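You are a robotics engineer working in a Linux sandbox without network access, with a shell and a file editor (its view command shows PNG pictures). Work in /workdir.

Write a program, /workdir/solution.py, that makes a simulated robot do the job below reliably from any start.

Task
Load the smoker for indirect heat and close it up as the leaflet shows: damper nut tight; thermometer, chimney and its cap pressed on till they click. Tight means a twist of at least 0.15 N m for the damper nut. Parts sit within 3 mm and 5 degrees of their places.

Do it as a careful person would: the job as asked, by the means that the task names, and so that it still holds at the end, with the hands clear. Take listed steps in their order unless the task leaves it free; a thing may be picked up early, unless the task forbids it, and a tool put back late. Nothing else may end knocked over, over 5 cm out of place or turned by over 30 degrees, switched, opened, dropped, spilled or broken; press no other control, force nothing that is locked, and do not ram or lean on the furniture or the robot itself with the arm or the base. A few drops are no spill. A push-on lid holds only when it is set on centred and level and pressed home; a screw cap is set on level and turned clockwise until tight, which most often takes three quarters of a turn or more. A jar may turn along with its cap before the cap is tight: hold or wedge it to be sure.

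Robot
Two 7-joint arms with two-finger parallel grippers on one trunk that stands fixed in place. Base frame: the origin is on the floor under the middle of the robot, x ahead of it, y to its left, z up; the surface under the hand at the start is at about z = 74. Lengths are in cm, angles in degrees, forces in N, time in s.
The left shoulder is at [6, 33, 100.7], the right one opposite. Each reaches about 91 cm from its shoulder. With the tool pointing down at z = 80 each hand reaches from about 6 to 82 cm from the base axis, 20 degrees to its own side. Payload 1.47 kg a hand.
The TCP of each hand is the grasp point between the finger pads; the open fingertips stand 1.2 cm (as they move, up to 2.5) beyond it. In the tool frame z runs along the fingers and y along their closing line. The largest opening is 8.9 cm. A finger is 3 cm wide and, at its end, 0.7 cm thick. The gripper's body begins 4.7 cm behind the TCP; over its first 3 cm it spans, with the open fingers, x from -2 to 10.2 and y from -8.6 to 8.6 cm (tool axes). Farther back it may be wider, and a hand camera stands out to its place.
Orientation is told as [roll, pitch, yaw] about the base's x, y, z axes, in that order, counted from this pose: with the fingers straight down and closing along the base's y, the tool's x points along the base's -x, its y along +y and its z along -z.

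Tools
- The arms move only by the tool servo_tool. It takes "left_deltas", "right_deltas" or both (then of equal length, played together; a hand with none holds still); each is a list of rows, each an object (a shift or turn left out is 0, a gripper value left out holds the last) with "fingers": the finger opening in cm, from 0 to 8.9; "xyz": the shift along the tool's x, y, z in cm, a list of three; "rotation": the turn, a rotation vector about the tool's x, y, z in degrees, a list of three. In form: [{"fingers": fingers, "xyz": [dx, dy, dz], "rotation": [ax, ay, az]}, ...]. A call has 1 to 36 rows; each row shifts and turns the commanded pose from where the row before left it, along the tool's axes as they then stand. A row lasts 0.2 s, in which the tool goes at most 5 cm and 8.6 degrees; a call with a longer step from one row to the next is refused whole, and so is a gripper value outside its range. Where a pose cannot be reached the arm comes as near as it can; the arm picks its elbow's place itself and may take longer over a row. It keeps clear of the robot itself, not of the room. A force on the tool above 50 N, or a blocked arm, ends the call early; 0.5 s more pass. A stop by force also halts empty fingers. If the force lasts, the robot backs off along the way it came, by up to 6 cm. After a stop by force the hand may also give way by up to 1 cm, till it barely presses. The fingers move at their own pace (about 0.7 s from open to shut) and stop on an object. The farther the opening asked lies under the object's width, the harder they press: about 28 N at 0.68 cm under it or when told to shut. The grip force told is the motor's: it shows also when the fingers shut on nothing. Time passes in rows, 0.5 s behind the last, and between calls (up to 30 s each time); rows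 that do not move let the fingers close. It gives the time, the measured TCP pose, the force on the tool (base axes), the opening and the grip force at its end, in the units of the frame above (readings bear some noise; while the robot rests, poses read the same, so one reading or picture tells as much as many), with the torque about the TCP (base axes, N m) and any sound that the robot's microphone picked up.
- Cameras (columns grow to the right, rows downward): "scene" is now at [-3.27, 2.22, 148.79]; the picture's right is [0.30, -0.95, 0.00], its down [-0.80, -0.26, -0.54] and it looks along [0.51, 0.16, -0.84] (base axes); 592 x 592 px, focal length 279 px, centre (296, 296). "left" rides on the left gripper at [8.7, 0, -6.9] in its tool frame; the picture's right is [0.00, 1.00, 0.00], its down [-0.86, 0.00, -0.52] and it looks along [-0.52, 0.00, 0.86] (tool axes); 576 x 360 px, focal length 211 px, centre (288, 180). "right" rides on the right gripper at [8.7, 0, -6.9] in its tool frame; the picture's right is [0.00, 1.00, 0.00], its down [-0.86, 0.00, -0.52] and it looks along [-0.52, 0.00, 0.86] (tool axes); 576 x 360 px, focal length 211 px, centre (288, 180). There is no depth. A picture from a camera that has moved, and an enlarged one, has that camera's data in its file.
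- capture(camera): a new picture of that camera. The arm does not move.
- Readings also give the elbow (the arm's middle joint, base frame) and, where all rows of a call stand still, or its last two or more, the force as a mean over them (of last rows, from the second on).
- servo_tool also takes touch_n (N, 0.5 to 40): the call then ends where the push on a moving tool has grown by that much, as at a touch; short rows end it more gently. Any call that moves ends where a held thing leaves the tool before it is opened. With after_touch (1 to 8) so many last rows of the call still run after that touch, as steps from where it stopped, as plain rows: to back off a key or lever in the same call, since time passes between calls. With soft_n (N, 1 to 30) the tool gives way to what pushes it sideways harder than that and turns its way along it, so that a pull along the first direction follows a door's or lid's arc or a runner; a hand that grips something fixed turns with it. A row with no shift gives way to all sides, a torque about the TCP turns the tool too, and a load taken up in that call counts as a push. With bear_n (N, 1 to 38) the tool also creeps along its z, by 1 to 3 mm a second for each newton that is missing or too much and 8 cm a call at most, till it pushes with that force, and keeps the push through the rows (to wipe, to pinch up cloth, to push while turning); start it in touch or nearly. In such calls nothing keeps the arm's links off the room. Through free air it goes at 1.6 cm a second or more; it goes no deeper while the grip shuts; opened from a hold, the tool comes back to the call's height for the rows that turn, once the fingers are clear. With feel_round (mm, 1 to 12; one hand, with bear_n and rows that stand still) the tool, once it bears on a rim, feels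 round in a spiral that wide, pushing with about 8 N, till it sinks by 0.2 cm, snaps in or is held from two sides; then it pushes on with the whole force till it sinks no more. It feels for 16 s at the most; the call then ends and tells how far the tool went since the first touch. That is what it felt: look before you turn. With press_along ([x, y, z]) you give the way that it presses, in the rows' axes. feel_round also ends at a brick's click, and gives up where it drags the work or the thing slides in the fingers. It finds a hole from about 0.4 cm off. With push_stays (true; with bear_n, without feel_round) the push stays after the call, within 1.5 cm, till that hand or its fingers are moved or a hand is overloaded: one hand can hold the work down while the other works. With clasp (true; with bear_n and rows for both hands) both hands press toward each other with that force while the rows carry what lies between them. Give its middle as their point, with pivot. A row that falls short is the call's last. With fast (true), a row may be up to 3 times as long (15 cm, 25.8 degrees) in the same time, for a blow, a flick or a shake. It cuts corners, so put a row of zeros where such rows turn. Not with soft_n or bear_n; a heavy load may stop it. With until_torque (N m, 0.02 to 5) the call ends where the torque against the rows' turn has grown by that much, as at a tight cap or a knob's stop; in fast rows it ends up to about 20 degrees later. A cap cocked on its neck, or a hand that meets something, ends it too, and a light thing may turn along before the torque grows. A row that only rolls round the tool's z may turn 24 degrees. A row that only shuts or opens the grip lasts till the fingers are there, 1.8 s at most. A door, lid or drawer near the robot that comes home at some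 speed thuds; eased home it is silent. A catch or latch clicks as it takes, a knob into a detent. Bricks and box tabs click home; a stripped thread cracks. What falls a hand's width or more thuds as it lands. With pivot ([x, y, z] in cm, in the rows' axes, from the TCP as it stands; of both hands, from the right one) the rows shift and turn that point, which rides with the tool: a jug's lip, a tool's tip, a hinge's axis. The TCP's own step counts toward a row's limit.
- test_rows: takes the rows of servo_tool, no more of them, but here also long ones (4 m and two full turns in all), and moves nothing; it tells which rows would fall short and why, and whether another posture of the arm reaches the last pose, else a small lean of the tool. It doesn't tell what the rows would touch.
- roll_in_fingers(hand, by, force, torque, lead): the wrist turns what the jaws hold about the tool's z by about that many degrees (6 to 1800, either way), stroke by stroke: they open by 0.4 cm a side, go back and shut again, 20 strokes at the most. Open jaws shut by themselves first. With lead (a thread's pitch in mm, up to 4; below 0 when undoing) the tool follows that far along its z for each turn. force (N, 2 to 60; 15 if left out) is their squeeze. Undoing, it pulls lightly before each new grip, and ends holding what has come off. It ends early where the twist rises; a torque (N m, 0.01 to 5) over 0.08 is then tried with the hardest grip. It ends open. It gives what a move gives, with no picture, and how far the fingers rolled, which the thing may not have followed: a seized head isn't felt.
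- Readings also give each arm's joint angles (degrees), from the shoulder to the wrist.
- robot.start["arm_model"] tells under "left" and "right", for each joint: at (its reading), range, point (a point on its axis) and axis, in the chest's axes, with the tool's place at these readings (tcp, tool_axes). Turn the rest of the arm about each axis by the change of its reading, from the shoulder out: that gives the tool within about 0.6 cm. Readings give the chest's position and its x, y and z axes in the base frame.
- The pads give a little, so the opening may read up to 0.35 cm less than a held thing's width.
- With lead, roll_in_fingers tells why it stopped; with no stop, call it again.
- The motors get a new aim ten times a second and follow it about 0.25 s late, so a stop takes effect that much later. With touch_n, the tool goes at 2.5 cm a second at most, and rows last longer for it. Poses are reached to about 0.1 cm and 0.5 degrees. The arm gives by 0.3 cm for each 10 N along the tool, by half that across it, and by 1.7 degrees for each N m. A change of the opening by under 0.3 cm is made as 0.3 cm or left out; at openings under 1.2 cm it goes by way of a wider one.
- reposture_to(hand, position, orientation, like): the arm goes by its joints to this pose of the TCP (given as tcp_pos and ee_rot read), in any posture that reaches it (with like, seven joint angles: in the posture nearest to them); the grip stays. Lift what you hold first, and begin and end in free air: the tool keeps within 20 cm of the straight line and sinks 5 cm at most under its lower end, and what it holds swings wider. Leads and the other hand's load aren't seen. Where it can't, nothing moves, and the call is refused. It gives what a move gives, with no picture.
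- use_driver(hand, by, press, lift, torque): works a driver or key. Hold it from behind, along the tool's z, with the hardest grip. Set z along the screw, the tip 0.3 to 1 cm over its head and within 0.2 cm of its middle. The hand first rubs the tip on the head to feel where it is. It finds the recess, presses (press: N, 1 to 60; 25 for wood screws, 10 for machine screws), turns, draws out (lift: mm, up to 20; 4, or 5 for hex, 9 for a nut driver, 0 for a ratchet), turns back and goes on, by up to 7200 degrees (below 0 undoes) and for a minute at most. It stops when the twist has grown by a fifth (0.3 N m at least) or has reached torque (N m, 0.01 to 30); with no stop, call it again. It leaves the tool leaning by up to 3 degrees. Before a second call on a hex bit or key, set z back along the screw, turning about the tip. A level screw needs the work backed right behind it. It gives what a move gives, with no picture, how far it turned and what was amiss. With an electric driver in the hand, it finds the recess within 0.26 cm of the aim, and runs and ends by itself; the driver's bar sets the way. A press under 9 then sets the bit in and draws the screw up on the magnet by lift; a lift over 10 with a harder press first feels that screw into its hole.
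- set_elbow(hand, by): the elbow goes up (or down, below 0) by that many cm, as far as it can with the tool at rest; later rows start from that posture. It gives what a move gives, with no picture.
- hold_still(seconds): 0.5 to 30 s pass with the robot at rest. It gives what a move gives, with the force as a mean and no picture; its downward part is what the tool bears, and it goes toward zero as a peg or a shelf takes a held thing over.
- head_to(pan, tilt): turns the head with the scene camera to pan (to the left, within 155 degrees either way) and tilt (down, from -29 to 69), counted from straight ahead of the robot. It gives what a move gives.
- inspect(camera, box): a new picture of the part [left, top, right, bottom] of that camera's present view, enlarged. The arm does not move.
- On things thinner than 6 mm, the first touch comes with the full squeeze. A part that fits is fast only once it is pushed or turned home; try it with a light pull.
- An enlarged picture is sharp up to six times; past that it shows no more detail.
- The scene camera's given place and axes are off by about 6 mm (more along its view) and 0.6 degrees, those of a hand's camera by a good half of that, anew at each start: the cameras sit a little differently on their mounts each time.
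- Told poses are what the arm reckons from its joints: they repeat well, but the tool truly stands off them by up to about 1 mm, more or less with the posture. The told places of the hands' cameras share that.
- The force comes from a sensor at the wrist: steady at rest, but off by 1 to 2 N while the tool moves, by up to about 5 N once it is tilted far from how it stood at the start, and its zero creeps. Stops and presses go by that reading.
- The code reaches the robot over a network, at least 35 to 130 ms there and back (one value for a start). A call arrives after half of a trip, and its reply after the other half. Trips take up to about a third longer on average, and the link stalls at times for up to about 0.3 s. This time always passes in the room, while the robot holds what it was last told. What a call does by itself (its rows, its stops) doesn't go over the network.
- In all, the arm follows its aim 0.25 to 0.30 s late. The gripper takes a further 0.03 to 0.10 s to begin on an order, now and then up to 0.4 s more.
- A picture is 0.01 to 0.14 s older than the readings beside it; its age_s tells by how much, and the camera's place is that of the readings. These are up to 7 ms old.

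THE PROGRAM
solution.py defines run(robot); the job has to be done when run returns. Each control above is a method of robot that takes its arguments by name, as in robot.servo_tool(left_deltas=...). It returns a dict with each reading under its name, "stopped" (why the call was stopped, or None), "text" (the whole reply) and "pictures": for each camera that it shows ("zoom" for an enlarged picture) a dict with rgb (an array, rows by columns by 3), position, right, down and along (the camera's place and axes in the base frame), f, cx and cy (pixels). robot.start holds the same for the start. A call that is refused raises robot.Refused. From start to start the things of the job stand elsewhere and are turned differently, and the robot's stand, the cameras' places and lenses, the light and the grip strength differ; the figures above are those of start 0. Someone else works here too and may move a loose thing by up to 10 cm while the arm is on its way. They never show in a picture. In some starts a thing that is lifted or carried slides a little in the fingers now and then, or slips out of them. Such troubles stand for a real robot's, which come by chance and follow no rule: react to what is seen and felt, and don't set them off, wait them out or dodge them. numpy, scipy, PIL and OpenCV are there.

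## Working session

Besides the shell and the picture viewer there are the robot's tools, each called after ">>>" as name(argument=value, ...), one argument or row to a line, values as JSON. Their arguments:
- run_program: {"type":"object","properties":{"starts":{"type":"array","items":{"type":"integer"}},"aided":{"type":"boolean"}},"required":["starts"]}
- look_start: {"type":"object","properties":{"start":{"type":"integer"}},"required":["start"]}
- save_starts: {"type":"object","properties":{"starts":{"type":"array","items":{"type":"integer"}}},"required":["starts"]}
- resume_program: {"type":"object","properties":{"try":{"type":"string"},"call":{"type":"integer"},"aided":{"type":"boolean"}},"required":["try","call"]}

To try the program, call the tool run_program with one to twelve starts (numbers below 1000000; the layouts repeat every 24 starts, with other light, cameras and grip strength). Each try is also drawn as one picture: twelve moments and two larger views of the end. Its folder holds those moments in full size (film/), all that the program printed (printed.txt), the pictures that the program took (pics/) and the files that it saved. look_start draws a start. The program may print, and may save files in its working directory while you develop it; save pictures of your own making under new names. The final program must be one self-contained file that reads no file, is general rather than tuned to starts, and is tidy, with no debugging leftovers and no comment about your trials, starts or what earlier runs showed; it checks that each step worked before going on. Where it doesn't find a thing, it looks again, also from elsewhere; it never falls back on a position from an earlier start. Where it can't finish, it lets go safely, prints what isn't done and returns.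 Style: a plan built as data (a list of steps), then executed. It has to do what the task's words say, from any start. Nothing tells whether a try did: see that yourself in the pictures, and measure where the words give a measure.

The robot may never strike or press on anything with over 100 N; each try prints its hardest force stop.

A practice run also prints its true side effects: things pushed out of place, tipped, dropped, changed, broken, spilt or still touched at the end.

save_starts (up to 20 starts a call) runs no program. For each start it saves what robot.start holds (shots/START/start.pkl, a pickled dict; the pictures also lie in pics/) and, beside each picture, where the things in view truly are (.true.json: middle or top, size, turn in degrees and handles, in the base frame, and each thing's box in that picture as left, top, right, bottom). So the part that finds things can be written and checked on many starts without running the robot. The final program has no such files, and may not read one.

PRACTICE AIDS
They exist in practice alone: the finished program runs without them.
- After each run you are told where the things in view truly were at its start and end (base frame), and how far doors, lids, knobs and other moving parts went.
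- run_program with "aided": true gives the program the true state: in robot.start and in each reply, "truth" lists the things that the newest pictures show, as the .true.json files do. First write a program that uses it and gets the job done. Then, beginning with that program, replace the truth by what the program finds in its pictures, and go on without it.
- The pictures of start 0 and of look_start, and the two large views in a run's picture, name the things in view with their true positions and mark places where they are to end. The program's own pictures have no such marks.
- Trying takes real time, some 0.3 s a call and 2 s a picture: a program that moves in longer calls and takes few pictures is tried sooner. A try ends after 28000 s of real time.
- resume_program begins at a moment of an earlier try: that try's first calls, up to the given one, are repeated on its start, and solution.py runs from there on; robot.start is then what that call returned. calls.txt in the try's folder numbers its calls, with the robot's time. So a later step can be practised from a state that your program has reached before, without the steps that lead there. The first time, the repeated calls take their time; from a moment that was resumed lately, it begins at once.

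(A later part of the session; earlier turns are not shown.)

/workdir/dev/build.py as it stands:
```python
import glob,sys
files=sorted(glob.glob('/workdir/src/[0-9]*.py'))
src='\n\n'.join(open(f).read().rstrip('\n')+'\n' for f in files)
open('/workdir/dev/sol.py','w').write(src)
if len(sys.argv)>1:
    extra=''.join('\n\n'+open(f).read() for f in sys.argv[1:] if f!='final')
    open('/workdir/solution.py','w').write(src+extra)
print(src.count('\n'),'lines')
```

>>> run_program(
  starts=[125,112,6,56],
  aided=true,
)

```text
start 125: the program ran to its end; ended at 20 s after 8 calls; force stops 0; side effects: none; picture: runs/040_start125/film.png
truly, at the start (base frame, cm): smoker firebox middle [50.5, 10.6, 80.1], turned -90.0 degrees; charcoal basket middle [30.9, 50.4, 77.0], turned 2.0 degrees; charcoal briquette middle [28.0, 36.3, 75.4], turned -81.0 degrees; charcoal briquette middle [29.8, 28.7, 75.4], turned 138.0 degrees; charcoal briquette middle [29.6, 19.4, 75.4], turned -98.0 degrees; charcoal briquette middle [34.7, 35.9, 75.4], turned -169.0 degrees; charcoal briquette middle [37.2, 29.3, 75.4], turned -90.0 degrees; charcoal briquette middle [65.5, 2.8, 75.4], turned 13.0 degrees; hickory stick middle [29.5, 10.7, 75.2], turned 14.0 degrees; hickory stick middle [35.5, 17.4, 75.2], turned -10.0 degrees; heat baffle middle [37.4, -5.0, 77.2], turned 1.0 degrees; drip pan middle [31.7, -25.7, 76.1], turned 0.0 degrees; cooking grate middle [49.5, -22.0, 75.9], turned -92.0 degrees; peppered brisket piece middle [29.5, -8.6, 76.0], turned 13.0 degrees; smoker lid middle [51.6, 45.8, 79.2], turned -91.0 degrees; vent damper middle [73.4, 15.6, 74.4], turned 111.0 degrees
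truly, at the end (base frame, cm): smoker firebox middle [50.5, 10.6, 80.1], turned -90.0 degrees; charcoal basket middle [30.9, 50.4, 77.0], turned 2.0 degrees; charcoal briquette middle [28.0, 36.3, 75.4], turned -81.0 degrees; charcoal briquette middle [29.8, 28.7, 75.4], turned 138.0 degrees; charcoal briquette middle [29.6, 19.4, 75.4], turned -98.0 degrees; charcoal briquette middle [34.7, 35.9, 75.4], turned -169.0 degrees; charcoal briquette middle [37.2, 29.3, 75.4], turned -90.0 degrees; charcoal briquette middle [65.5, 2.8, 75.4], turned 13.0 degrees; hickory stick middle [29.5, 10.7, 75.2], turned 14.0 degrees; hickory stick middle [35.5, 17.4, 75.2], turned -10.0 degrees; heat baffle middle [37.4, -5.0, 77.2], turned 1.0 degrees; drip pan middle [31.7, -25.7, 76.1], turned 0.0 degrees; cooking grate middle [49.5, -22.0, 75.9], turned -92.0 degrees; peppered brisket piece middle [29.5, -8.6, 76.0], turned 13.0 degrees; smoker lid middle [51.6, 45.8, 79.2], turned -91.0 degrees; vent damper middle [73.4, 15.6, 74.4], turned 111.0 degrees

start 112: the program ran to its end; ended at 25 s after 8 calls; force stops 0; side effects: none; picture: runs/040_start112/film.png
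truly, at the start (base frame, cm): smoker firebox middle [52.6, 15.2, 80.1], turned -86.0 degrees; charcoal basket middle [33.6, 55.5, 77.0], turned -175.0 degrees; charcoal briquette middle [30.4, 43.1, 75.4], turned -91.0 degrees; charcoal briquette middle [27.6, 32.5, 75.4], turned -92.0 degrees; charcoal briquette middle [29.0, 26.2, 75.4], turned -106.0 degrees; charcoal briquette middle [39.6, 40.8, 75.4], turned -97.0 degrees; charcoal briquette middle [36.6, 33.7, 75.4], turned -63.0 degrees; charcoal briquette middle [37.1, 26.5, 75.4], turned -90.0 degrees; hickory stick middle [28.8, 16.9, 75.2], turned -11.0 degrees; hickory stick middle [35.8, 18.1, 75.2], turned 17.0 degrees; heat baffle middle [38.2, 0.2, 77.2], turned 2.0 degrees; drip pan middle [34.0, -18.5, 76.1], turned -5.0 degrees; cooking grate middle [50.7, -17.4, 75.9], turned -90.0 degrees; peppered brisket piece middle [28.7, 3.4, 76.0], turned 13.0 degrees; smoker lid middle [54.7, 49.4, 79.2], turned -96.0 degrees; vent damper middle [68.8, 7.4, 74.4], turned -102.0 degrees
truly, at the end (base frame, cm): smoker firebox middle [52.6, 15.2, 80.1], turned -86.0 degrees; charcoal basket middle [33.6, 55.5, 77.0], turned -175.0 degrees; charcoal briquette middle [30.4, 43.1, 75.4], turned -91.0 degrees; charcoal briquette middle [27.6, 32.5, 75.4], turned -92.0 degrees; charcoal briquette middle [29.0, 26.2, 75.4], turned -106.0 degrees; charcoal briquette middle [39.6, 40.8, 75.4], turned -97.0 degrees; charcoal briquette middle [36.6, 33.7, 75.4], turned -63.0 degrees; charcoal briquette middle [37.1, 26.5, 75.4], turned -90.0 degrees; hickory stick middle [28.8, 16.9, 75.2], turned -11.0 degrees; hickory stick middle [35.8, 18.1, 75.2], turned 17.0 degrees; heat baffle middle [38.2, 0.2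, 77.2], turned 2.0 degrees; drip pan middle [34.0, -18.5, 76.1], turned -5.0 degrees; cooking grate middle [50.7, -17.4, 75.9], turned -90.0 degrees; peppered brisket piece middle [28.7, 3.4, 76.0], turned 13.0 degrees; smoker lid middle [54.7, 49.4, 79.2], turned -96.0 degrees; grease cup middle [69.9, 49.3, 76.2], turned 21.0 degrees

start 6: the program ran to its end; ended at 25 s after 8 calls; force stops 0; side effects: none; picture: runs/040_start6/film.png
truly, at the start (base frame, cm): smoker firebox middle [45.2, 15.8, 80.1], turned -89.0 degrees; charcoal briquette middle [21.9, 43.2, 75.4], turned -126.0 degrees; charcoal briquette middle [30.7, 34.9, 75.4], turned 100.0 degrees; charcoal briquette middle [22.9, 27.4, 75.4], turned -95.0 degrees; charcoal briquette middle [23.0, 34.4, 75.4], turned -78.0 degrees; charcoal briquette middle [59.7, 18.7, 75.4], turned 153.0 degrees; charcoal briquette middle [70.0, 40.8, 75.4], turned 49.0 degrees; hickory stick middle [23.3, 17.8, 75.2], turned -5.0 degrees; hickory stick middle [32.1, 24.8, 75.2], turned -176.0 degrees; heat baffle middle [32.3, 0.2, 77.2], turned 0.0 degrees; drip pan middle [27.3, -21.6, 76.1], turned 0.0 degrees; cooking grate middle [45.3, -16.8, 75.9], turned -90.0 degrees; peppered brisket piece middle [24.3, -1.1, 76.0], turned -2.0 degrees; smoker lid middle [46.1, 50.3, 79.2], turned -95.0 degrees; vent damper middle [68.4, 12.7, 74.4], turned 101.0 degrees; grease cup middle [62.5, 28.7, 76.2], turned 149.0 degrees
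truly, at the end (base frame, cm): smoker firebox middle [45.2, 15.8, 80.1], turned -89.0 degrees; charcoal basket middle [27.7, 55.9, 77.0], turned 4.0 degrees; charcoal briquette middle [21.9, 43.2, 75.4], turned -126.0 degrees; charcoal briquette middle [30.7, 34.9, 75.4], turned 100.0 degrees; charcoal briquette middle [22.9, 27.4, 75.4], turned -95.0 degrees; charcoal briquette middle [23.0, 34.4, 75.4], turned -78.0 degrees; charcoal briquette middle [59.7, 18.7, 75.4], turned 153.0 degrees; charcoal briquette middle [70.0, 40.8, 75.4], turned 49.0 degrees; hickory stick middle [23.3, 17.8, 75.2], turned -5.0 degrees; hickory stick middle [32.1, 24.8, 75.2], turned -176.0 degrees; heat baffle middle [32.3, 0.2, 77.2], turned 0.0 degrees; drip pan middle [27.3, -21.6, 76.1], turned 0.0 degrees; cooking grate middle [45.3, -16.8, 75.9], turned -90.0 degrees; peppered brisket piece middle [24.3, -1.1, 76.0], turned -2.0 degrees; smoker lid middle [46.1, 50.3, 79.2], turned -95.0 degrees; vent damper middle [68.4, 12.7, 74.4], turned 101.0 degrees

start 56: the program ran to its end; ended at 21 s after 8 calls; force stops 0; side effects: none; picture: runs/040_start56/film.png
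truly, at the start (base frame, cm): smoker firebox middle [50.5, 15.6, 80.1], turned -90.0 degrees; charcoal basket middle [30.9, 55.9, 77.0], turned 1.0 degrees; charcoal briquette middle [28.5, 41.5, 75.4], turned 177.0 degrees; charcoal briquette middle [36.1, 34.4, 75.4], turned 21.0 degrees; charcoal briquette middle [28.2, 32.5, 75.4], turned -99.0 degrees; charcoal briquette middle [34.8, 41.8, 75.4], turned -97.0 degrees; charcoal briquette middle [35.3, 27.3, 75.4], turned -97.0 degrees; hickory stick middle [27.8, 13.0, 75.2], turned 5.0 degrees; hickory stick middle [34.5, 18.1, 75.2], turned -12.0 degrees; heat baffle middle [36.5, 0.9, 77.2], turned -4.0 degrees; drip pan middle [32.6, -21.4, 76.1], turned -11.0 degrees; cooking grate middle [51.1, -16.6, 75.9], turned -89.0 degrees; peppered brisket piece middle [29.7, -2.0, 76.0], turned 3.0 degrees; smoker lid middle [51.0, 48.8, 79.2], turned -90.0 degrees; vent damper middle [74.6, 11.0, 74.4], turned 166.0 degrees; grease cup middle [66.6, 39.1, 76.2], turned 157.0 degrees
truly, at the end (base frame, cm): smoker firebox middle [50.5, 15.6, 80.1], turned -90.0 degrees; charcoal basket middle [30.9, 55.9, 77.0], turned 1.0 degrees; charcoal briquette middle [28.5, 41.5, 75.4], turned 177.0 degrees; charcoal briquette middle [36.1, 34.4, 75.4], turned 21.0 degrees; charcoal briquette middle [28.2, 32.5, 75.4], turned -99.0 degrees; charcoal briquette middle [34.8, 41.8, 75.4], turned -97.0 degrees; charcoal briquette middle [35.3, 27.3, 75.4], turned -97.0 degrees; hickory stick middle [27.8, 13.0, 75.2], turned 5.0 degrees; hickory stick middle [34.5, 18.1, 75.2], turned -12.0 degrees; heat baffle middle [36.5, 0.9, 77.2], turned -4.0 degrees; drip pan middle [32.6, -21.4, 76.1], turned -11.0 degrees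; cooking grate middle [51.1, -16.6, 75.9], turned -89.0 degrees; peppered brisket piece middle [29.7, -2.0, 76.0], turned 3.0 degrees; smoker lid middle [51.0, 48.8, 79.2], turned -90.0 degrees; vent damper middle [74.6, 11.0, 74.4], turned 166.0 degrees; grease cup middle [66.6, 39.1, 76.2], turned 157.0 degrees
```

```bash
cd /workdir; for s in 125 112 6 56; do echo "## $s"; grep -v "^   c" runs/040_start$s/log.txt | cut -c1-200; done
```

```text
## 125
left before [100.6, -37.4, -79.1, 103.6, -36.7, 85.7, -152.5] (np.float64(360.09999999999997), np.float64(359.6083571987359))
left unwound [97.2, -26.3, -82.8, 104.5, -26.6, 80.4, -115.0] (np.float64(44.89999999999999), np.float64(44.482032950230185))
left there [58.3, -48.8, -51.2, 139.0, -7.5, 64.1, -67.3] (np.float64(95.28432637436376), np.float64(85.78866493057826))
left before [58.3, -48.8, -51.2, 139.0, -7.5, 64.1, -67.3] (np.float64(95.28432637436376), np.float64(85.78866493057826))
left unwound [58.3, -48.8, -51.2, 139.0, -7.5, 64.1, -67.3] (np.float64(95.28432637436376), np.float64(85.78866493057826))
left there [59.3, -51.7, -76.8, 108.3, -18.7, 90.8, -93.5] (np.float64(94.84415894436553), np.float64(49.935414215337545))
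right before [35.2, -10.0, 3.9, 104.4, 0.7, 85.5, -141.0] (np.float64(0.0), np.float64(39.679490874221585))
right unwound [31.6, -10.0, 7.2, 104.4, 1.2, 85.5, -96.4] (np.float64(-45.000000000000014), np.float64(84.70024808679281))
right there [13.7, -26.9, -26.4, 134.7, 20.2, 73.4, -101.4] (np.float64(-95.05565296255313), np.float64(75.90227504265432))
right before [13.7, -26.9, -26.4, 134.7, 20.2, 73.4, -101.4] (np.float64(-95.05565296255313), np.float64(75.90227504265432))
right unwound [13.7, -26.9, -26.4, 134.7, 20.2, 73.4, -101.4] (np.float64(-95.05565296255313), np.float64(75.90227504265432))
right there [28.1, -20.0, -0.6, 134.8, 33.5, 52.3, -75.4] (np.float64(-95.07189126111818), np.float64(118.47117018043411))
left parked True [9.9, -49.7, -30.7, 127.2, -23.1, 97.3, -94.5]
right parked True [9.8, -49.6, -30.8, 127.1, -23.0, 97.4, -94.6]
END calls 8 t 20.2 real 10
## 112
left before [-88.5, -18.7, 59.8, 107.2, 16.3, 82.9, 147.7] (np.float64(359.80008726650686), np.float64(341.51607218873073))
left unwound [-78.1, -14.4, 52.7, 107.4, 11.6, 81.7, 106.7] (np.float64(314.8), np.float64(296.538522687562))
left there [-28.3, -27.8, 16.8, 136.1, 39.6, 79.0, -109.4] (np.float64(95.01243534982376), np.float64(85.34080287483783))
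left before [-28.3, -27.8, 16.8, 136.1, 39.6, 79.0, -109.4] (np.float64(95.01243534982376), np.float64(85.34080287483783))
left unwound [-28.3, -27.8, 16.8, 136.1, 39.6, 79.0, -109.4] (np.float64(95.01243534982376), np.float64(85.34080287483783))
left there [-41.1, 0.6, -4.0, 107.8, 23.3, 92.8, -133.2] (np.float64(95.21623831852224), np.float64(50.313761588806884))
right before [25.5, 5.8, 12.9, 92.0, -1.3, 82.3, -141.5] (np.float64(0.0), np.float64(37.56591139187067))
right unwound [26.9, 5.9, 11.4, 91.9, -1.2, 82.3, -96.7] (np.float64(-45.00000000000001), np.float64(82.56178334106687))
right there [6.3, -25.4, -20.4, 134.5, 23.2, 74.8, -104.0] (np.float64(-95.07207949178792), np.float64(75.9521811136956))
right before [6.3, -25.4, -20.4, 134.5, 23.2, 74.8, -104.0] (np.float64(-95.07207949178792), np.float64(75.9521811136956))
right unwound [6.3, -25.4, -20.4, 134.5, 23.2, 74.8, -104.0] (np.float64(-95.07207949178792), np.float64(75.9521811136956))
right there [21.1, -19.8, 5.5, 134.3, 35.7, 53.6, -77.1] (np.float64(-94.97217353827368), np.float64(118.22263029258663))
left parked True [9.7, -49.5, -30.7, 127.1, -22.9, 97.4, -94.6]
right parked True [9.8, -49.7, -31.0, 127.2, -22.9, 97.2, -94.5]
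END calls 8 t 24.9 real 12
## 6
left before [-102.5, -28.7, 85.1, 103.4, 29.1, 80.5, 156.6] (np.float64(359.9), np.float64(358.6511391830722))
left unwound [-101.3, -17.9, 90.3, 104.1, 18.6, 76.6, 119.3] (np.float64(314.69982546685327), np.float64(313.33413063441867))
left there [-33.1, -28.4, 20.8, 135.8, 41.1, 80.3, -110.6] (np.float64(95.05565296255313), np.float64(85.6817290650871))
left before [-33.1, -28.4, 20.8, 135.8, 41.1, 80.3, -110.6] (np.float64(95.05565296255313), np.float64(85.6817290650871))
left unwound [-33.1, -28.4, 20.8, 135.8, 41.1, 80.3, -110.6] (np.float64(95.05565296255313), np.float64(85.6817290650871))
left there [-45.9, 0.2, 0.6, 108.4, 23.4, 92.4, -133.6] (np.float64(95.15565296255312), np.float64(49.97597772690738))
right before [25.8, -4.0, 5.1, 107.9, 0.4, 76.0, -149.3] (np.float64(0.0), np.float64(31.038466213984282))
right unwound [24.2, -4.0, 6.6, 107.9, 0.4, 76.0, -104.3] (np.float64(-45.0), np.float64(75.97657629159552))
right there [7.4, -25.7, -21.3, 134.6, 23.1, 74.6, -104.1] (np.float64(-94.85640588637887), np.float64(75.56986884146292))
right before [7.4, -25.7, -21.3, 134.6, 23.1, 74.6, -104.1] (np.float64(-94.85640588637887), np.float64(75.56986884146292))
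right unwound [7.4, -25.7, -21.3, 134.6, 23.1, 74.6, -104.1] (np.float64(-94.85640588637887), np.float64(75.56986884146292))
right there [21.9, -19.6, 4.8, 134.3, 35.3, 53.4, -76.8] (np.float64(-95.1445350392008), np.float64(118.41358032197068))
left parked True [9.9, -49.5, -30.7, 127.1, -23.1, 97.5, -94.3]
right parked True [9.9, -49.5, -30.8, 127.0, -23.0, 97.5, -94.5]
END calls 8 t 25.1 real 13
## 56
left before [65.2, -29.1, -53.2, 116.3, -23.1, 82.8, -161.1] (np.float64(360.09999999999997), np.float64(358.2307712897448))
left unwound [54.3, -23.6, -46.2, 116.9, -17.1, 80.3, -121.3] (np.float64(45.2), np.float64(43.34503020422821))
left there [44.2, -38.1, -41.8, 138.6, 6.6, 64.6, -80.0] (np.float64(95.0), np.float64(85.45154135807222))
left before [44.2, -38.1, -41.8, 138.6, 6.6, 64.6, -80.0] (np.float64(95.0), np.float64(85.45154135807222))
left unwound [44.2, -38.1, -41.8, 138.6, 6.6, 64.6, -80.0] (np.float64(95.0), np.float64(85.45154135807222))
left there [53.9, -33.5, -82.1, 109.4, -3.7, 87.0, -107.9] (np.float64(94.90000000000002), np.float64(49.924337125787766))
right before [5.7, 9.0, 25.9, 85.8, -4.0, 86.1, -148.5] (np.float64(0.10000000000000142), np.float64(28.685551174626738))
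right unwound [8.4, 8.9, 22.9, 85.7, -3.5, 86.1, -103.6] (np.float64(-45.2), np.float64(73.96865204511987))
right there [-10.4, -23.3, -6.4, 133.6, 28.8, 78.0, -109.4] (np.float64(-94.97198539946174), np.float64(75.88248217384762))
right before [-10.4, -23.3, -6.4, 133.6, 28.8, 78.0, -109.4] (np.float64(-94.97198539946174), np.float64(75.88248217384762))
right unwound [-10.4, -23.3, -6.4, 133.6, 28.8, 78.0, -109.4] (np.float64(-94.97198539946174), np.float64(75.88248217384762))
right there [3.6, -21.4, 20.6, 133.9, 42.1, 57.3, -82.2] (np.float64(-94.65602924039652), np.float64(117.75921131843833))
left parked True [9.9, -49.5, -30.8, 127.1, -23.0, 97.4, -94.6]
right parked True [9.9, -49.4, -30.8, 126.9, -23.1, 97.6, -94.4]
END calls 8 t 20.6 real 11
```

```bash
cd /workdir; sed -n 103,376p src/80_job.py
```

```text
        loose = [thing for thing in scene.things if not thing.base]
        puts = [step for step in self.left if isinstance(step, Put)]
        turn_index = [put.part for put in puts].index(part.kind)
        with ExitStack() as changes:
            changes.enter_context(scene.supposing(box, self.handler.berth(box)))
            for put in puts[:turn_index]:
                for thing in [thing for thing in loose if thing.kind is put.part][:1]:
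                    loose.remove(thing)
                    changes.enter_context(scene.supposing(thing, put.goal(self)))
            yield puts[turn_index]

    def reopen(self):
        """Takes the lid off again, so that what has got behind the smoker can be fetched."""
        if self.the(LID).base and self.handler.stage(self.the(LID)):
            self.done = {step: part for step, part in self.done.items() if not isinstance(step, (Fetch, Settle))}


class Survey:
    def __str__(self):
        return "find the parts"

    def perform(self, job):
        for _ in range(3):
            if job.scene.things != job.scene.inventory:
                job.scene.survey()


@dataclass(frozen=True, eq=False)
class Put:
    part: Kind
    onto: Kind
    place: tuple                  # of the part's origin, in the frame of what it goes onto
    fit: Fit = Fit()

    def __str__(self):
        return f"put the {self.part.name} in its place"

    def goal(self, job):
        return job.the(self.onto).pose @ frame(*self.place)

    def goals(self, job):
        """The goal, and the poses in which the part may be let go over it when the fingers find no room."""
        goal, pivot, angle = self.goal(job), frame(*self.part.shape.middle), self.part.may_tip
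        leans = [turn(**{axis: sign * angle}) for axis, sign in product("xy", BOTH) if angle]
        return [goal] + [goal @ pivot @ lean @ inverse(pivot) for lean in leans]

    def perform(self, job):
        scene, base = job.scene, job.the(self.onto)
        if job.retrying or not base.views:
            scene.examine(base)
        for part in job.loose(self.part):
            if self.accepts(job, part):
                return self.verify(job, part, scene.look_round(part.middle, self.part.shape.radius + 2, 1))
        transfer = self.prepare(job)
        arm, part, clicks = transfer.arm, transfer.part, scene.clicks
        with job.handler.holding(transfer):
            Landing(job.handler, transfer, base, self.fit).land()
            job.handler.let_go(arm)
        part.fast, part.sided = self.fit.pin and scene.clicks > clicks, False
        return self.verify(job, part, [arm.look_at(part)])

    def prepare(self, job):
        """A transfer of a part to the place. If there is no good one, the firebox or the part is shifted first."""
        handler = job.handler
        for _ in range(5):
            parts = job.next_up(self.part)
            if self.part not in (BRIQUETTE, STICK) or job.retrying:
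                job.scene.examine(parts[0])
            transfer = handler.choose(parts, self.goals(job), self.fit.max_tilt)
            part = transfer.part if transfer else parts[0]
            tight = not transfer or transfer.cost > TIGHT and self.part is not BRIQUETTE
            if tight and job.make_room(lambda: self.access(job, part), not transfer and job.retrying):
                continue
            if (not transfer or handler.mishaps(transfer)) and (self.stage(job, part) or handler.extricate(part)):
                continue
            if transfer:
                return transfer
            break
        if job.retrying and handler.access(part) > TIGHT:
            job.reopen()
        raise Setback(f"there is no way to grip the {self.part.name}")

    def access(self, job, part):
        """What it costs to get at a part and at its place; more if no one grip will do for both."""
        handler, goals, max_tilt = job.handler, self.goals(job), self.fit.max_tilt
        return (handler.access(part) + min(handler.access(part, goal, max_tilt) for goal in goals)
                + TIGHT * (not handler.options([part], goals, max_tilt)))

    def stage(self, job, part):
        """Moves a part to where it lies handy for its place. Tells whether there was a way."""
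        goals, others = self.goals(job), job.scene.besides(part)
        return job.handler.stage(part, lambda trial: transfers(job.scene.arms, trial, goals, [*others, trial], self.fit.max_tilt))

    def seat(self, job, part):
        return nearest_turn(part.kind, self.goal(job), part.pose)

    def offset(self, job, part):
        """How far and by what angle a part is off its place."""
        seat = self.seat(job, part)
        return np.array([length(apply(seat, part.kind.shape.middle) - part.middle), gap(seat, part.pose)[1]])

    def sits_well(self, job, part, share=1.0):
        """Whether a part lies within a share of the tolerance of its place."""
        return np.all(self.offset(job, part) <= share * TOLERANCE)

    def accepts(self, job, part):
        """Whether a part lies so near its place that there is no use in setting it in again."""
        share = 3 if part.kind in (BRIQUETTE, BASKET, PAN, BAFFLE) else np.interp(job.tries[self], (2, 3, 4), (0.75, 1, 2.5))
        return not part.sided and self.sits_well(job, part, share)

    def measure(self, job, part, views):
        """Finds out how a part lies that has been left in its place, from more sides if there is a doubt."""
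        scene, seat = job.scene, self.seat(job, part)
        level = slide(seat, part.pose, part.kind.shape.middle) @ seat
        scene.relocate(part, nearest_turn(part.kind, level, self.goal(job)))
        part.views = ()
        scene.refit(part, views, IN_PLACE, 0.5, gain=0 if part.kind.may_drop else 0.1)
        if part.kind is BRIQUETTE or part.support < SURE or not self.sits_well(job, part, 0.6):
            loose = part.stack[1:]
            views += scene.look_round(part.middle, part.kind.shape.radius + 2, 2, [11] * (len(loose) > 1))
            for thing in loose:
                thing.views = ()
                scene.refit(thing, views, IN_PLACE, 0.6)
            if not scene.refit(part, views, ANY_WAY, gain=0.1):
                scene.look_for(part)
                raise Setback(f"the {part.kind.name} is not in its place")
        print(f"The {part.kind.name} is {{:.2f}} cm and {{:.1f}} degrees off its place.".format(*self.offset(job, part)))

    def verify(self, job, part, views):
        """Makes sure that a part sits in its place. A briquette is slid there; another part has to be set in again."""
        part.base = job.the(self.onto)
        try:
            self.measure(job, part, views)
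            for share in (0.6, 0.7, 0.8, 0.9, 1, 1):
                if part.kind is BRIQUETTE and not self.sits_well(job, part, share):
                    with suppress(OutOfReach):
                        self.measure(job, part, [job.handler.drag(part, self.seat(job, part)).look_at(part)])
            if not (part.fast or self.accepts(job, part)):
                raise Setback(f"the {part.kind.name} is off its place")
        except Setback:
            part.base = None
            raise
        return part


@dataclass(frozen=True, eq=False)
class Centre:
    """Slides a part that has some play to the middle of its place."""
    put: Put

    def __str__(self):
        return f"centre the {self.put.part.name}"

    def perform(self, job):
        part = job.the(self.put.part)
        if not part.views:
            job.scene.examine(part)
        for share in (0.6, 0.7, 0.8):
            if not self.put.sits_well(job, part, share):
                motion = slide(part.pose, self.put.seat(job, part), part.kind.shape.middle)
                with suppress(OutOfReach):
                    job.handler.shove(part, part.kind.holds[0], motion)
        if not self.put.sits_well(job, part) and job.tries[self] < 3:
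            raise Setback(f"the {part.kind.name} is off its place")
        return part


@dataclass(frozen=True, eq=False)
class Fetch:
    """Sees to it, ahead of a part's turn, that there will be a good way to the part and to its place."""
    part: Kind

    def __str__(self):
        return f"bring the {self.part.name} within reach"

    def barred(self, job, part):
        with job.at_turn_of(part):
            return job.handler.access(part) > TIGHT

    def place_cost(self, job, part):
        with job.at_turn_of(part) as put:
            return job.handler.access(part, put.goal(job), put.fit.max_tilt)

    def perform(self, job):
        handler = job.handler
        for part in [thing for thing in job.scene.things if thing.kind is self.part and not thing.base]:
            if self.place_cost(job, part) > TIGHT:
                job.make_room(lambda: self.place_cost(job, part), False)
            if self.barred(job, part):
                job.scene.examine(part)
                job.make_room(lambda: handler.access(part), job.retrying and handler.access(part) >= TOUCH_ONLY)
            if self.barred(job, part) and not self.stage(job, part) and handler.extricate(part):
                self.stage(job, part)
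            if self.barred(job, part) and job.tries[self] < 3:
                raise Setback("the smoker still bars the way to it")

    def stage(self, job, part):
        def handy(trial):
            with job.scene.supposing(part, trial.pose):
                return not self.barred(job, part)
        return job.handler.stage(part, handy)


class Settle:
    """Slides the firebox back toward where it stood, if it has been drawn far from there, and keeps it to that place."""

    def __str__(self):
        return "push the firebox back"

    def perform(self, job):
        box = job.the(FIREBOX)
        for near in (0.35, 0.4, 0.45):
            if gap(box.pose, job.handler.berth(box))[0] < near:
                job.handler.home = box.pose
                return None
            job.handler.slide_firebox(box, job.handler.berth(box))
        raise Setback("it does not slide")


@dataclass(frozen=True, eq=False)
class Tighten:
    part: Kind
    torque: float                 # N m
    lead: float                   # mm

    def __str__(self):
        return f"tighten the {self.part.name}"

    def perform(self, job):
        nut = job.the(self.part)
        upright = self.part.holds[0]._replace(depths=(0.3,), pitches=(0,))
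        arm = job.handler.grip_in_place(nut, upright, lambda arm, poses: np.abs(arm.heading(poses)[1] - 130) / 40)
        try:
            arm.servo([{"rotation": [0, 0, 10]}] * 9 + [{}], bear_n=4)
            for _ in range(4):
                reply = arm.call("roll_in_fingers", hand=arm.name, by=1080, force=15, torque=self.torque, lead=self.lead)
                if "torque asked for" in str(reply["stopped"]):
                    return nut
        finally:
            nut.base.views = ()
            job.handler.let_go(arm)
        raise Setback(f"the {self.part.name} does not get tight")


@dataclass(frozen=True, eq=False)
class TryOn:
    """Tells a tube's like ends apart: the catch in the one that belongs on top keeps the cap from going right in."""
    part: Kind
    cap: Put
    deepest: float                # how far the cap goes into that end

    def __str__(self):
        return f"stand the {self.part.name} the right way up"

    def perform(self, job):
        tube, transfer, clicks = job.the(self.part), self.cap.prepare(job), job.scene.clicks
        with job.handler.holding(transfer):
            Landing(job.handler, transfer, tube.base, self.cap.fit).land()
            if job.scene.clicks > clicks:
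                transfer.part.fast = True
                job.handler.let_go(transfer.arm)
                return tube
            depth = self.gauge(transfer.arm)
            job.handler.put_back(transfer)
        print(f"The {self.cap.part.name} goes {depth:.2f} cm into the {self.part.name}.")
        if depth > self.deepest:
            tube.pose, tube.base, tube.sided = tube.pose @ self.part.flips[1], None, True
            raise Setback("it is upside down")
        return tube

    def gauge(self, arm):
        """Sets the cap in hand by turns on the rim and into the tube, till the heights repeat. Returns their difference."""
        inside, heights = arm.pose, [arm.pose[2, 3]]
        on_rim = raised(min((inside @ frame(y=1.8 * side) for side in BOTH), key=lambda pose: pose[0, 3]), self.deepest)
```

```bash
cd /workdir; python dev/build.py final; python -c "import solution; print(len(solution.PLAN))"; python -m pyflakes solution.py 2>&1 | head; grep -n "open(\|pickle\|experiment\|_run\b" solution.py; nproc; ls runs | sed 's/_.*//' | uniq -c | awk '$1>4'; for r in $(ls runs | sed 's/_.*//' | uniq -c | awk '$1>4{print $2}'); do for d in runs/${r}_*; do echo $d $(stat -c %y $d/solution.py | cut -c12-19) $(stat -c %y $d/calls.txt | cut -c12-19) $(tail -1 $d/log.txt 2>/dev/null | cut -c1-50); done; done; rm -rf dev/snap/src_c19; cp -r src dev/snap/src_c19
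```

```text
2772 lines
49
python3.13: No module named pyflakes
2427:    def reopen(self):
2495:            job.reopen()
2
     12 007
     12 015
      6 029
      8 035
runs/007_start0 13:06:33 00:00:00 go left [ 66.34 33.33 101.76] err [ 0. -0.04 -0
runs/007_start1 13:06:29 00:00:00 go left [ 66.34 33.33 101.76] err [-0.04 -0.1 0
runs/007_start10 13:06:50 00:00:00 go left [ 66.34 33.33 101.76] err [-0.02 -0.09 0
runs/007_start11 13:06:08 00:00:00 go left [ 66.34 33.33 101.76] err [-0.07 0.08 -0
runs/007_start2 13:06:53 00:00:00 go left [ 66.34 33.33 101.76] err [0. 0.1 0.04
runs/007_start3 13:06:48 00:00:00 go left [ 66.34 33.33 101.76] err [ 0.03 -0.08 0
runs/007_start4 13:06:05 00:00:00 go left [ 66.34 33.33 101.76] err [-0.02 -0.11 0
runs/007_start5 13:06:32 00:00:00 go left [ 66.34 33.33 101.76] err [-0.02 0.25 -0
runs/007_start6 13:06:09 00:00:00 go left [ 66.34 33.33 101.76] err [ 0.04 0.03 -0
runs/007_start7 13:06:51 00:00:00 go left [ 66.34 33.33 101.76] err [0. 0.06 0.09
runs/007_start8 13:06:31 00:00:00 go left [ 66.34 33.33 101.76] err [ 0.02 -0.04 0
runs/007_start9 13:06:09 00:00:00 go left [ 66.34 33.33 101.76] err [-0.04 -0.04 0
runs/015_start0 13:48:44 00:00:00 right [37.8, -63.3, -37.8, 118.7, -36.5, 114.2, -8
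runs/015_start1 13:49:14 00:00:00 right [27.5, -58.0, -36.7, 120.8, -32.1, 108.1, -9
runs/015_start10 13:48:12 00:00:00 right [36.7, -63.2, -37.5, 119.3, -36.2, 113.5, -8
runs/015_start11 13:48:45 00:00:00 right [35.4, -63.0, -37.1, 120.0, -35.7, 112.6, -8
runs/015_start2 13:49:13 00:00:00 right [19.0, -52.0, -34.8, 120.8, -27.6, 104.5, -1
runs/015_start3 13:49:12 00:00:00 right [38.7, -64.9, -37.4, 119.2, -37.2, 114.7, -8
runs/015_start4 13:49:07 00:00:00 right [37.5, -63.7, -37.6, 119.3, -36.3, 114.0, -8
runs/015_start5 13:48:13 00:00:00 right [28.2, -57.8, -36.9, 120.3, -32.2, 108.6, -9
runs/015_start6 13:48:45 00:00:00 right [9.6, -47.9, -32.0, 121.8, -23.4, 100.9, -10
runs/015_start7 13:48:41 00:00:00 right [37.2, -63.1, -37.5, 119.1, -36.3, 114.0, -8
runs/015_start8 13:48:13 00:00:00 right [11.0, -48.8, -32.5, 121.8, -24.0, 101.2, -1
runs/015_start9 13:48:15 00:00:00 right [26.5, -56.6, -36.4, 120.2, -31.3, 108.0, -9
runs/029_start18 23:54:43 00:00:00 END calls 48 t 104.2 real 219
runs/029_start19 23:54:42 00:00:00 END calls 32 t 38.6 real 125
runs/029_start20 23:55:31 00:00:00 END calls 32 t 40.7 real 106
runs/029_start21 23:54:44 00:00:00 END calls 32 t 38.8 real 120
runs/029_start22 23:55:31 00:00:00 END calls 42 t 88.8 real 165
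runs/029_start23 23:54:43 00:00:00 END calls 32 t 39.5 real 116
runs/035_start1 02:31:45 00:00:00 END calls 1147 t 1719.4 real 2499
runs/035_start14 02:32:40 00:00:00 END calls 10162 t 16756.2 real 17406
runs/035_start18 02:32:35 00:00:00 END calls 1110 t 1839.8 real 2532
runs/035_start2 02:31:38 00:00:00 END calls 970 t 1509.2 real 2132
runs/035_start20 02:32:42 00:00:00 END calls 652 t 867.4 real 1233
runs/035_start21 02:31:39 00:00:00 END calls 1082 t 1732.1 real 2525
runs/035_start22 02:31:35 00:00:00 END calls 1108 t 1855.5 real 2542
runs/035_start23 02:32:46 00:00:00 END calls 711 t 953.9 real 1369
```

>>> run_program(
  starts=[149,130,139,143],
)

```text
start 149: the program ran to its end; ended at 2668 s after 1632 calls; force stops 0; side effects: none; picture: runs/041_start149/film.png
truly, at the start (base frame, cm): smoker firebox middle [50.5, 10.6, 80.1], turned -90.0 degrees; charcoal basket middle [30.9, 50.4, 77.0], turned 2.0 degrees; charcoal briquette middle [28.0, 36.3, 75.4], turned -81.0 degrees; charcoal briquette middle [29.8, 28.7, 75.4], turned 138.0 degrees; charcoal briquette middle [29.6, 19.4, 75.4], turned -98.0 degrees; charcoal briquette middle [34.7, 35.9, 75.4], turned -169.0 degrees; charcoal briquette middle [37.2, 29.3, 75.4], turned -90.0 degrees; hickory stick middle [29.5, 10.7, 75.2], turned 14.0 degrees; hickory stick middle [35.5, 17.4, 75.2], turned -10.0 degrees; heat baffle middle [37.4, -5.0, 77.2], turned 1.0 degrees; drip pan middle [31.7, -25.7, 76.1], turned 0.0 degrees; cooking grate middle [49.5, -22.0, 75.9], turned -92.0 degrees; peppered brisket piece middle [29.5, -8.6, 76.0], turned 13.0 degrees; smoker lid middle [51.6, 45.8, 79.2], turned -91.0 degrees; vent damper middle [73.4, 15.6, 74.4], turned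 111.0 degrees; grease cup middle [68.6, 38.7, 76.2], turned -6.0 degrees
truly, at the end (base frame, cm): smoker firebox middle [50.5, 10.6, 80.1], turned -90.0 degrees; smoker lid middle [50.5, 13.0, 90.7], turned -90.0 degrees; vent damper middle [50.5, 20.6, 92.1], turned 1.0 degrees; grease cup middle [50.5, -3.3, 80.4], turned -10.0 degrees; damper nut middle [50.5, 20.5, 93.3], turned -69.0 degrees; lid thermometer middle [46.4, 6.4, 93.5], turned -142.0 degrees; chimney pipe middle [54.6, 4.3, 94.3], turned -102.0 degrees; chimney cap middle [54.6, 4.3, 97.8], turned 132.0 degrees; black lead middle [50.0, -47.5, 74.3]; white lead middle [50.0, -59.7, 74.3]
The charcoal basket is 0.11 cm and 0.1 degrees off its place.
The briquette is 0.35 cm and 0.9 degrees off its place.
The briquette is 0.04 cm and 0.3 degrees off its place.
The briquette is 0.32 cm and 0.3 degrees off its place.
The briquette is 0.10 cm and 1.1 degrees off its place.
The briquette is 0.20 cm and 1.4 degrees off its place.
The briquette is 0.06 cm and 0.8 degrees off its place.
Trying to put the briquette in its place: the briquette left the fingers.
The briquette is 0.07 cm and 0.1 degrees off its place.
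The briquette is 0.11 cm and 0.4 degrees off its place.
Trying to put the briquette in its place: the briquette left the fingers.
The briquette is 0.08 cm and 0.5 degrees off its place.
The briquette is 0.08 cm and 0.6 degrees off its place.
Trying to put the hickory stick in its place: the hickory stick has slid too far in the fingers.
The hickory stick is 0.10 cm and 0.2 degrees off its place.
The hickory stick is 0.05 cm and 0.2 degrees off its place.
The drip pan is 0.11 cm and 0.2 degrees off its place.
The heat baffle is 0.23 cm and 0.0 degrees off its place.
The grease cup is 0.08 cm and 0.0 degrees off its place.
The cooking grate is 0.03 cm and 0.2 degrees off its place.
The brisket is 0.04 cm and 0.3 degrees off its place.
The lid is 0.06 cm and 0.2 degrees off its place.
The vent damper is 0.04 cm and 0.2 degrees off its place.
The damper nut is 0.02 cm and 0.0 degrees off its place.
The thermometer is 0.06 cm and 0.0 degrees off its place.
The chimney pipe is 0.03 cm and 0.0 degrees off its place.
The chimney cap goes 0.91 cm into the chimney pipe.
Trying to stand the chimney pipe the right way up: it is upside down.
Trying to put the chimney pipe in its place: the chimney pipe left the fingers.
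Trying to put the chimney pipe in its place: the chimney pipe left the fingers.
The chimney pipe is 0.03 cm and 0.0 degrees off its place.
The chimney cap goes 0.90 cm into the chimney pipe.
Trying to stand the chimney pipe the right way up: it is upside down.
The chimney pipe is 0.04 cm and 0.0 degrees off its place.
The chimney cap goes 0.74 cm into the chimney pipe.
The chimney cap is 0.04 cm and 0.0 degrees off its place.

start 130: the program ran to its end; ended at 1603 s after 954 calls; force stops 0; side effects: none; picture: runs/041_start130/film.png
truly, at the start (base frame, cm): smoker firebox middle [50.5, 10.6, 80.1], turned -90.0 degrees; charcoal basket middle [34.7, 49.9, 77.0], turned 164.0 degrees; charcoal briquette middle [27.5, 36.9, 75.4], turned 91.0 degrees; charcoal briquette middle [29.0, 28.0, 75.4], turned -155.0 degrees; charcoal briquette middle [29.0, 20.0, 75.4], turned -117.0 degrees; charcoal briquette middle [35.8, 35.6, 75.4], turned -95.0 degrees; charcoal briquette middle [36.7, 28.8, 75.4], turned -85.0 degrees; charcoal briquette middle [36.5, 21.0, 75.4], turned -105.0 degrees; hickory stick middle [28.5, 10.4, 75.2], turned 9.0 degrees; hickory stick middle [34.1, 10.9, 75.2], turned 4.0 degrees; heat baffle middle [37.3, -4.8, 77.2], turned 0.0 degrees; drip pan middle [32.0, -26.8, 76.1], turned 8.0 degrees; cooking grate middle [50.3, -21.8, 75.9], turned -90.0 degrees; peppered brisket piece middle [29.5, -7.2, 76.0], turned 155.0 degrees; smoker lid middle [54.1, 43.4, 79.2], turned -84.0 degrees; grease cup middle [79.0, 37.8, 76.2], turned 18.0 degrees
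truly, at the end (base frame, cm): smoker firebox middle [50.5, 10.6, 80.1], turned -90.0 degrees; smoker lid middle [50.5, 13.1, 90.7], turned -90.0 degrees; vent damper middle [50.5, 20.7, 92.1], turned -180.0 degrees; grease cup middle [50.5, -3.2, 80.4], turned 161.0 degrees; damper nut middle [50.5, 20.6, 93.3], turned 177.0 degrees; lid thermometer middle [46.4, 6.5, 93.5], turned 37.0 degrees; chimney pipe middle [54.6, 4.3, 94.3], turned -123.0 degrees; chimney cap middle [54.6, 4.3, 97.8], turned -67.0 degrees; black lead middle [50.0, -47.5, 74.3]; white lead middle [50.0, -59.7, 74.3]
The charcoal basket is 0.11 cm and 0.1 degrees off its place.
The briquette is 0.16 cm and 1.3 degrees off its place.
The briquette is 0.18 cm and 0.1 degrees off its place.
The briquette is 0.15 cm and 0.5 degrees off its place.
The briquette is 0.06 cm and 0.3 degrees off its place.
The briquette is 0.18 cm and 0.2 degrees off its place.
The briquette is 0.27 cm and 0.6 degrees off its place.
The briquette is 0.03 cm and 0.5 degrees off its place.
The hickory stick is 0.09 cm and 2.8 degrees off its place.
The hickory stick is 0.13 cm and 0.0 degrees off its place.
The drip pan is 0.13 cm and 0.4 degrees off its place.
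The heat baffle is 0.43 cm and 0.2 degrees off its place.
The grease cup is 0.11 cm and 0.0 degrees off its place.
The cooking grate is 0.05 cm and 0.2 degrees off its place.
The brisket is 0.08 cm and 0.4 degrees off its place.
The lid is 0.02 cm and 0.1 degrees off its place.
The vent damper is 0.16 cm and 0.0 degrees off its place.
The damper nut is 0.12 cm and 0.0 degrees off its place.
The thermometer is 0.05 cm and 0.0 degrees off its place.
The chimney pipe is 0.13 cm and 0.0 degrees off its place.
The chimney cap goes 0.77 cm into the chimney pipe.
The chimney cap is 0.03 cm and 0.0 degrees off its place.

start 139: the program ran to its end; ended at 1920 s after 1126 calls; force stops 1, the hardest at 50 N; side effects: none; picture: runs/041_start139/film.png
truly, at the start (base frame, cm): smoker firebox middle [63.7, 0.9, 80.1], turned -7.0 degrees; charcoal basket middle [31.9, 39.3, 77.0], turned -8.0 degrees; charcoal briquette middle [29.2, 23.4, 75.4], turned 29.0 degrees; charcoal briquette middle [28.3, 15.2, 75.4], turned -68.0 degrees; charcoal briquette middle [41.3, 1.5, 75.4], turned -75.0 degrees; charcoal briquette middle [37.3, 26.3, 75.4], turned -179.0 degrees; charcoal briquette middle [36.3, 19.6, 75.4], turned -79.0 degrees; charcoal briquette middle [36.6, 11.7, 75.4], turned -101.0 degrees; hickory stick middle [28.6, 0.6, 75.2], turned -14.0 degrees; hickory stick middle [35.5, 2.1, 75.2], turned 2.0 degrees; heat baffle middle [36.2, -14.9, 77.2], turned -1.0 degrees; drip pan middle [32.7, -33.8, 76.1], turned 9.0 degrees; cooking grate middle [50.4, -28.0, 75.9], turned 88.0 degrees; peppered brisket piece middle [28.9, -14.8, 76.0], turned 174.0 degrees; smoker lid middle [51.0, 33.8, 79.2], turned -90.0 degrees; vent damper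 middle [79.0, -32.5, 74.4], turned 36.0 degrees
truly, at the end (base frame, cm): smoker firebox middle [59.1, 1.3, 80.1], turned -5.0 degrees; smoker lid middle [56.8, 1.4, 90.7], turned -5.0 degrees; vent damper middle [49.3, 2.0, 92.1], turned -5.0 degrees; damper nut middle [49.3, 2.1, 93.3], turned -14.0 degrees; lid thermometer middle [63.0, -3.4, 93.5], turned -40.0 degrees; chimney pipe middle [65.9, 4.6, 94.3], turned 79.0 degrees; chimney cap middle [65.9, 4.6, 97.8], turned -28.0 degrees; black lead middle [50.0, -57.5, 74.3]
The charcoal basket is 0.11 cm and 0.4 degrees off its place.
Trying to put the briquette in its place: there is no way to grip the briquette.
The briquette is 0.05 cm and 2.5 degrees off its place.
The briquette is 0.07 cm and 0.3 degrees off its place.
The briquette is 0.04 cm and 1.2 degrees off its place.
The briquette is 0.26 cm and 0.5 degrees off its place.
The briquette is 0.07 cm and 0.0 degrees off its place.
The briquette is 0.20 cm and 0.1 degrees off its place.
The briquette is 0.13 cm and 0.9 degrees off its place.
The briquette is 0.08 cm and 1.6 degrees off its place.
The hickory stick is 0.17 cm and 0.1 degrees off its place.
The hickory stick is 0.10 cm and 0.3 degrees off its place.
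The drip pan is 0.15 cm and 0.1 degrees off its place.
The heat baffle is 0.04 cm and 0.1 degrees off its place.
The grease cup is 0.05 cm and 0.0 degrees off its place.
The cooking grate is 0.07 cm and 0.2 degrees off its place.
The brisket is 0.17 cm and 0.1 degrees off its place.
The lid is 0.04 cm and 0.1 degrees off its place.
The vent damper is 0.06 cm and 0.1 degrees off its place.
The damper nut is 0.08 cm and 0.0 degrees off its place.
The thermometer is 0.09 cm and 0.0 degrees off its place.
The chimney pipe is 0.02 cm and 0.0 degrees off its place.
The chimney cap goes 0.89 cm into the chimney pipe.
Trying to stand the chimney pipe the right way up: it is upside down.
The chimney pipe is 0.12 cm and 0.0 degrees off its place.
The chimney cap goes 0.76 cm into the chimney pipe.
The chimney cap is 0.02 cm and 0.0 degrees off its place.

start 143: the program ran to its end; ended at 2184 s after 1231 calls; force stops 0; side effects: none; picture: runs/041_start143/film.png
truly, at the start (base frame, cm): smoker firebox middle [47.7, 17.7, 80.1], turned -87.0 degrees; charcoal basket middle [27.9, 55.1, 77.0], turned -6.0 degrees; charcoal briquette middle [23.5, 40.5, 75.4], turned 155.0 degrees; charcoal briquette middle [23.3, 32.6, 75.4], turned -88.0 degrees; charcoal briquette middle [25.5, 26.5, 75.4], turned -83.0 degrees; charcoal briquette middle [31.0, 40.7, 75.4], turned -92.0 degrees; charcoal briquette middle [32.7, 34.2, 75.4], turned -63.0 degrees; charcoal briquette middle [32.6, 26.0, 75.4], turned -80.0 degrees; hickory stick middle [22.4, 13.0, 75.2], turned -1.0 degrees; hickory stick middle [30.7, 15.6, 75.2], turned 6.0 degrees; heat baffle middle [31.0, -0.8, 77.2], turned 4.0 degrees; drip pan middle [27.9, -19.3, 76.1], turned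 6.0 degrees; cooking grate middle [45.0, -15.4, 75.9], turned -88.0 degrees; peppered brisket piece middle [24.6, -2.6, 76.0], turned 0.0 degrees; smoker lid middle [46.4, 56.6, 79.2], turned -86.0 degrees; vent damper middle [77.0, -7.9, 74.4], turned 149.0 degrees
truly, at the end (base frame, cm): smoker firebox middle [47.7, 17.7, 80.1], turned -87.0 degrees; smoker lid middle [47.5, 19.9, 90.7], turned -87.0 degrees; vent damper middle [47.2, 27.4, 92.1], turned -176.0 degrees; grease cup middle [48.4, 3.9, 80.4], turned 163.0 degrees; damper nut middle [47.1, 27.4, 93.3], turned 15.0 degrees; lid thermometer middle [43.7, 13.1, 93.5], turned -21.0 degrees; chimney pipe middle [52.0, 11.4, 94.3], turned -100.0 degrees; chimney cap middle [52.0, 11.4, 97.8], turned 141.0 degrees; white lead middle [45.0, -54.7, 74.3]; black lead middle [45.0, -42.5, 74.3]
The charcoal basket is 0.18 cm and 0.0 degrees off its place.
The briquette is 0.20 cm and 1.8 degrees off its place.
The briquette is 0.16 cm and 2.0 degrees off its place.
The briquette is 0.07 cm and 0.2 degrees off its place.
The briquette is 0.24 cm and 1.9 degrees off its place.
The briquette is 0.04 cm and 0.2 degrees off its place.
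The briquette is 0.03 cm and 1.5 degrees off its place.
The briquette is 0.11 cm and 0.5 degrees off its place.
The briquette is 0.06 cm and 0.9 degrees off its place.
The hickory stick is 0.11 cm and 0.2 degrees off its place.
The hickory stick is 0.02 cm and 0.4 degrees off its place.
The drip pan is 0.12 cm and 0.1 degrees off its place.
The heat baffle is 0.04 cm and 0.0 degrees off its place.
Trying to put the grease cup in its place: the grease cup does not go down.
The grease cup is 0.12 cm and 0.0 degrees off its place.
The cooking grate is 0.04 cm and 0.0 degrees off its place.
The brisket is 0.08 cm and 0.0 degrees off its place.
The lid is 0.07 cm and 0.3 degrees off its place.
The vent damper is 0.06 cm and 0.4 degrees off its place.
The damper nut is 0.09 cm and 0.0 degrees off its place.
The thermometer is 0.11 cm and 0.0 degrees off its place.
The chimney pipe is 0.04 cm and 0.0 degrees off its place.
The chimney cap goes 0.88 cm into the chimney pipe.
Trying to stand the chimney pipe the right way up: it is upside down.
The chimney pipe is 0.12 cm and 0.0 degrees off its place.
The chimney cap goes 0.79 cm into the chimney pipe.
The chimney cap is 0.14 cm and 0.0 degrees off its place.
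```

```bash
cd /workdir; grep -n "^PATIENCE\|^ATTEMPTS" solution.py; cp solution.py dev/final_041.py; cmp solution.py runs/041_start139/solution.py && echo same; head -3 runs/041_start139/calls.txt; grep -v "servo_tool$\|capture$\|inspect$\|test_rows$" runs/041_start139/calls.txt | head -20; cat dev/build.py; python - <<'E'
from PIL import Image
ims=[Image.open(f'/workdir/runs/041_start{s}/film.png') for s in (149,130,139,143)]
print(ims[0].size)
w,h=ims[0].size
o=Image.new('RGB',(w*2,h*2))
for i,im in enumerate(ims): o.paste(im,(w*(i%2),h*(i//2)))
o.thumbnail((2000,2000)); o.save('/tmp/f41.png')
E
```

```text
2316:ATTEMPTS = 6                      # at any one step
2317:PATIENCE = 3000                   # seconds, after which no step is taken again
same
1 2.0 s servo_tool
2 4.7 s servo_tool
3 4.8 s capture
245 370.1 s reposture_to
754 1212.5 s roll_in_fingers
755 1272.5 s roll_in_fingers
756 1296.4 s roll_in_fingers
943 1602.3 s reposture_to
1113 1892.5 s reposture_to
import glob,sys
files=sorted(glob.glob('/workdir/src/[0-9]*.py'))
src='\n\n'.join(open(f).read().rstrip('\n')+'\n' for f in files)
open('/workdir/dev/sol.py','w').write(src)
if len(sys.argv)>1:
    extra=''.join('\n\n'+open(f).read() for f in sys.argv[1:] if f!='final')
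    open('/workdir/solution.py','w').write(src+extra)
print(src.count('\n'),'lines')
(1280, 1000)
```

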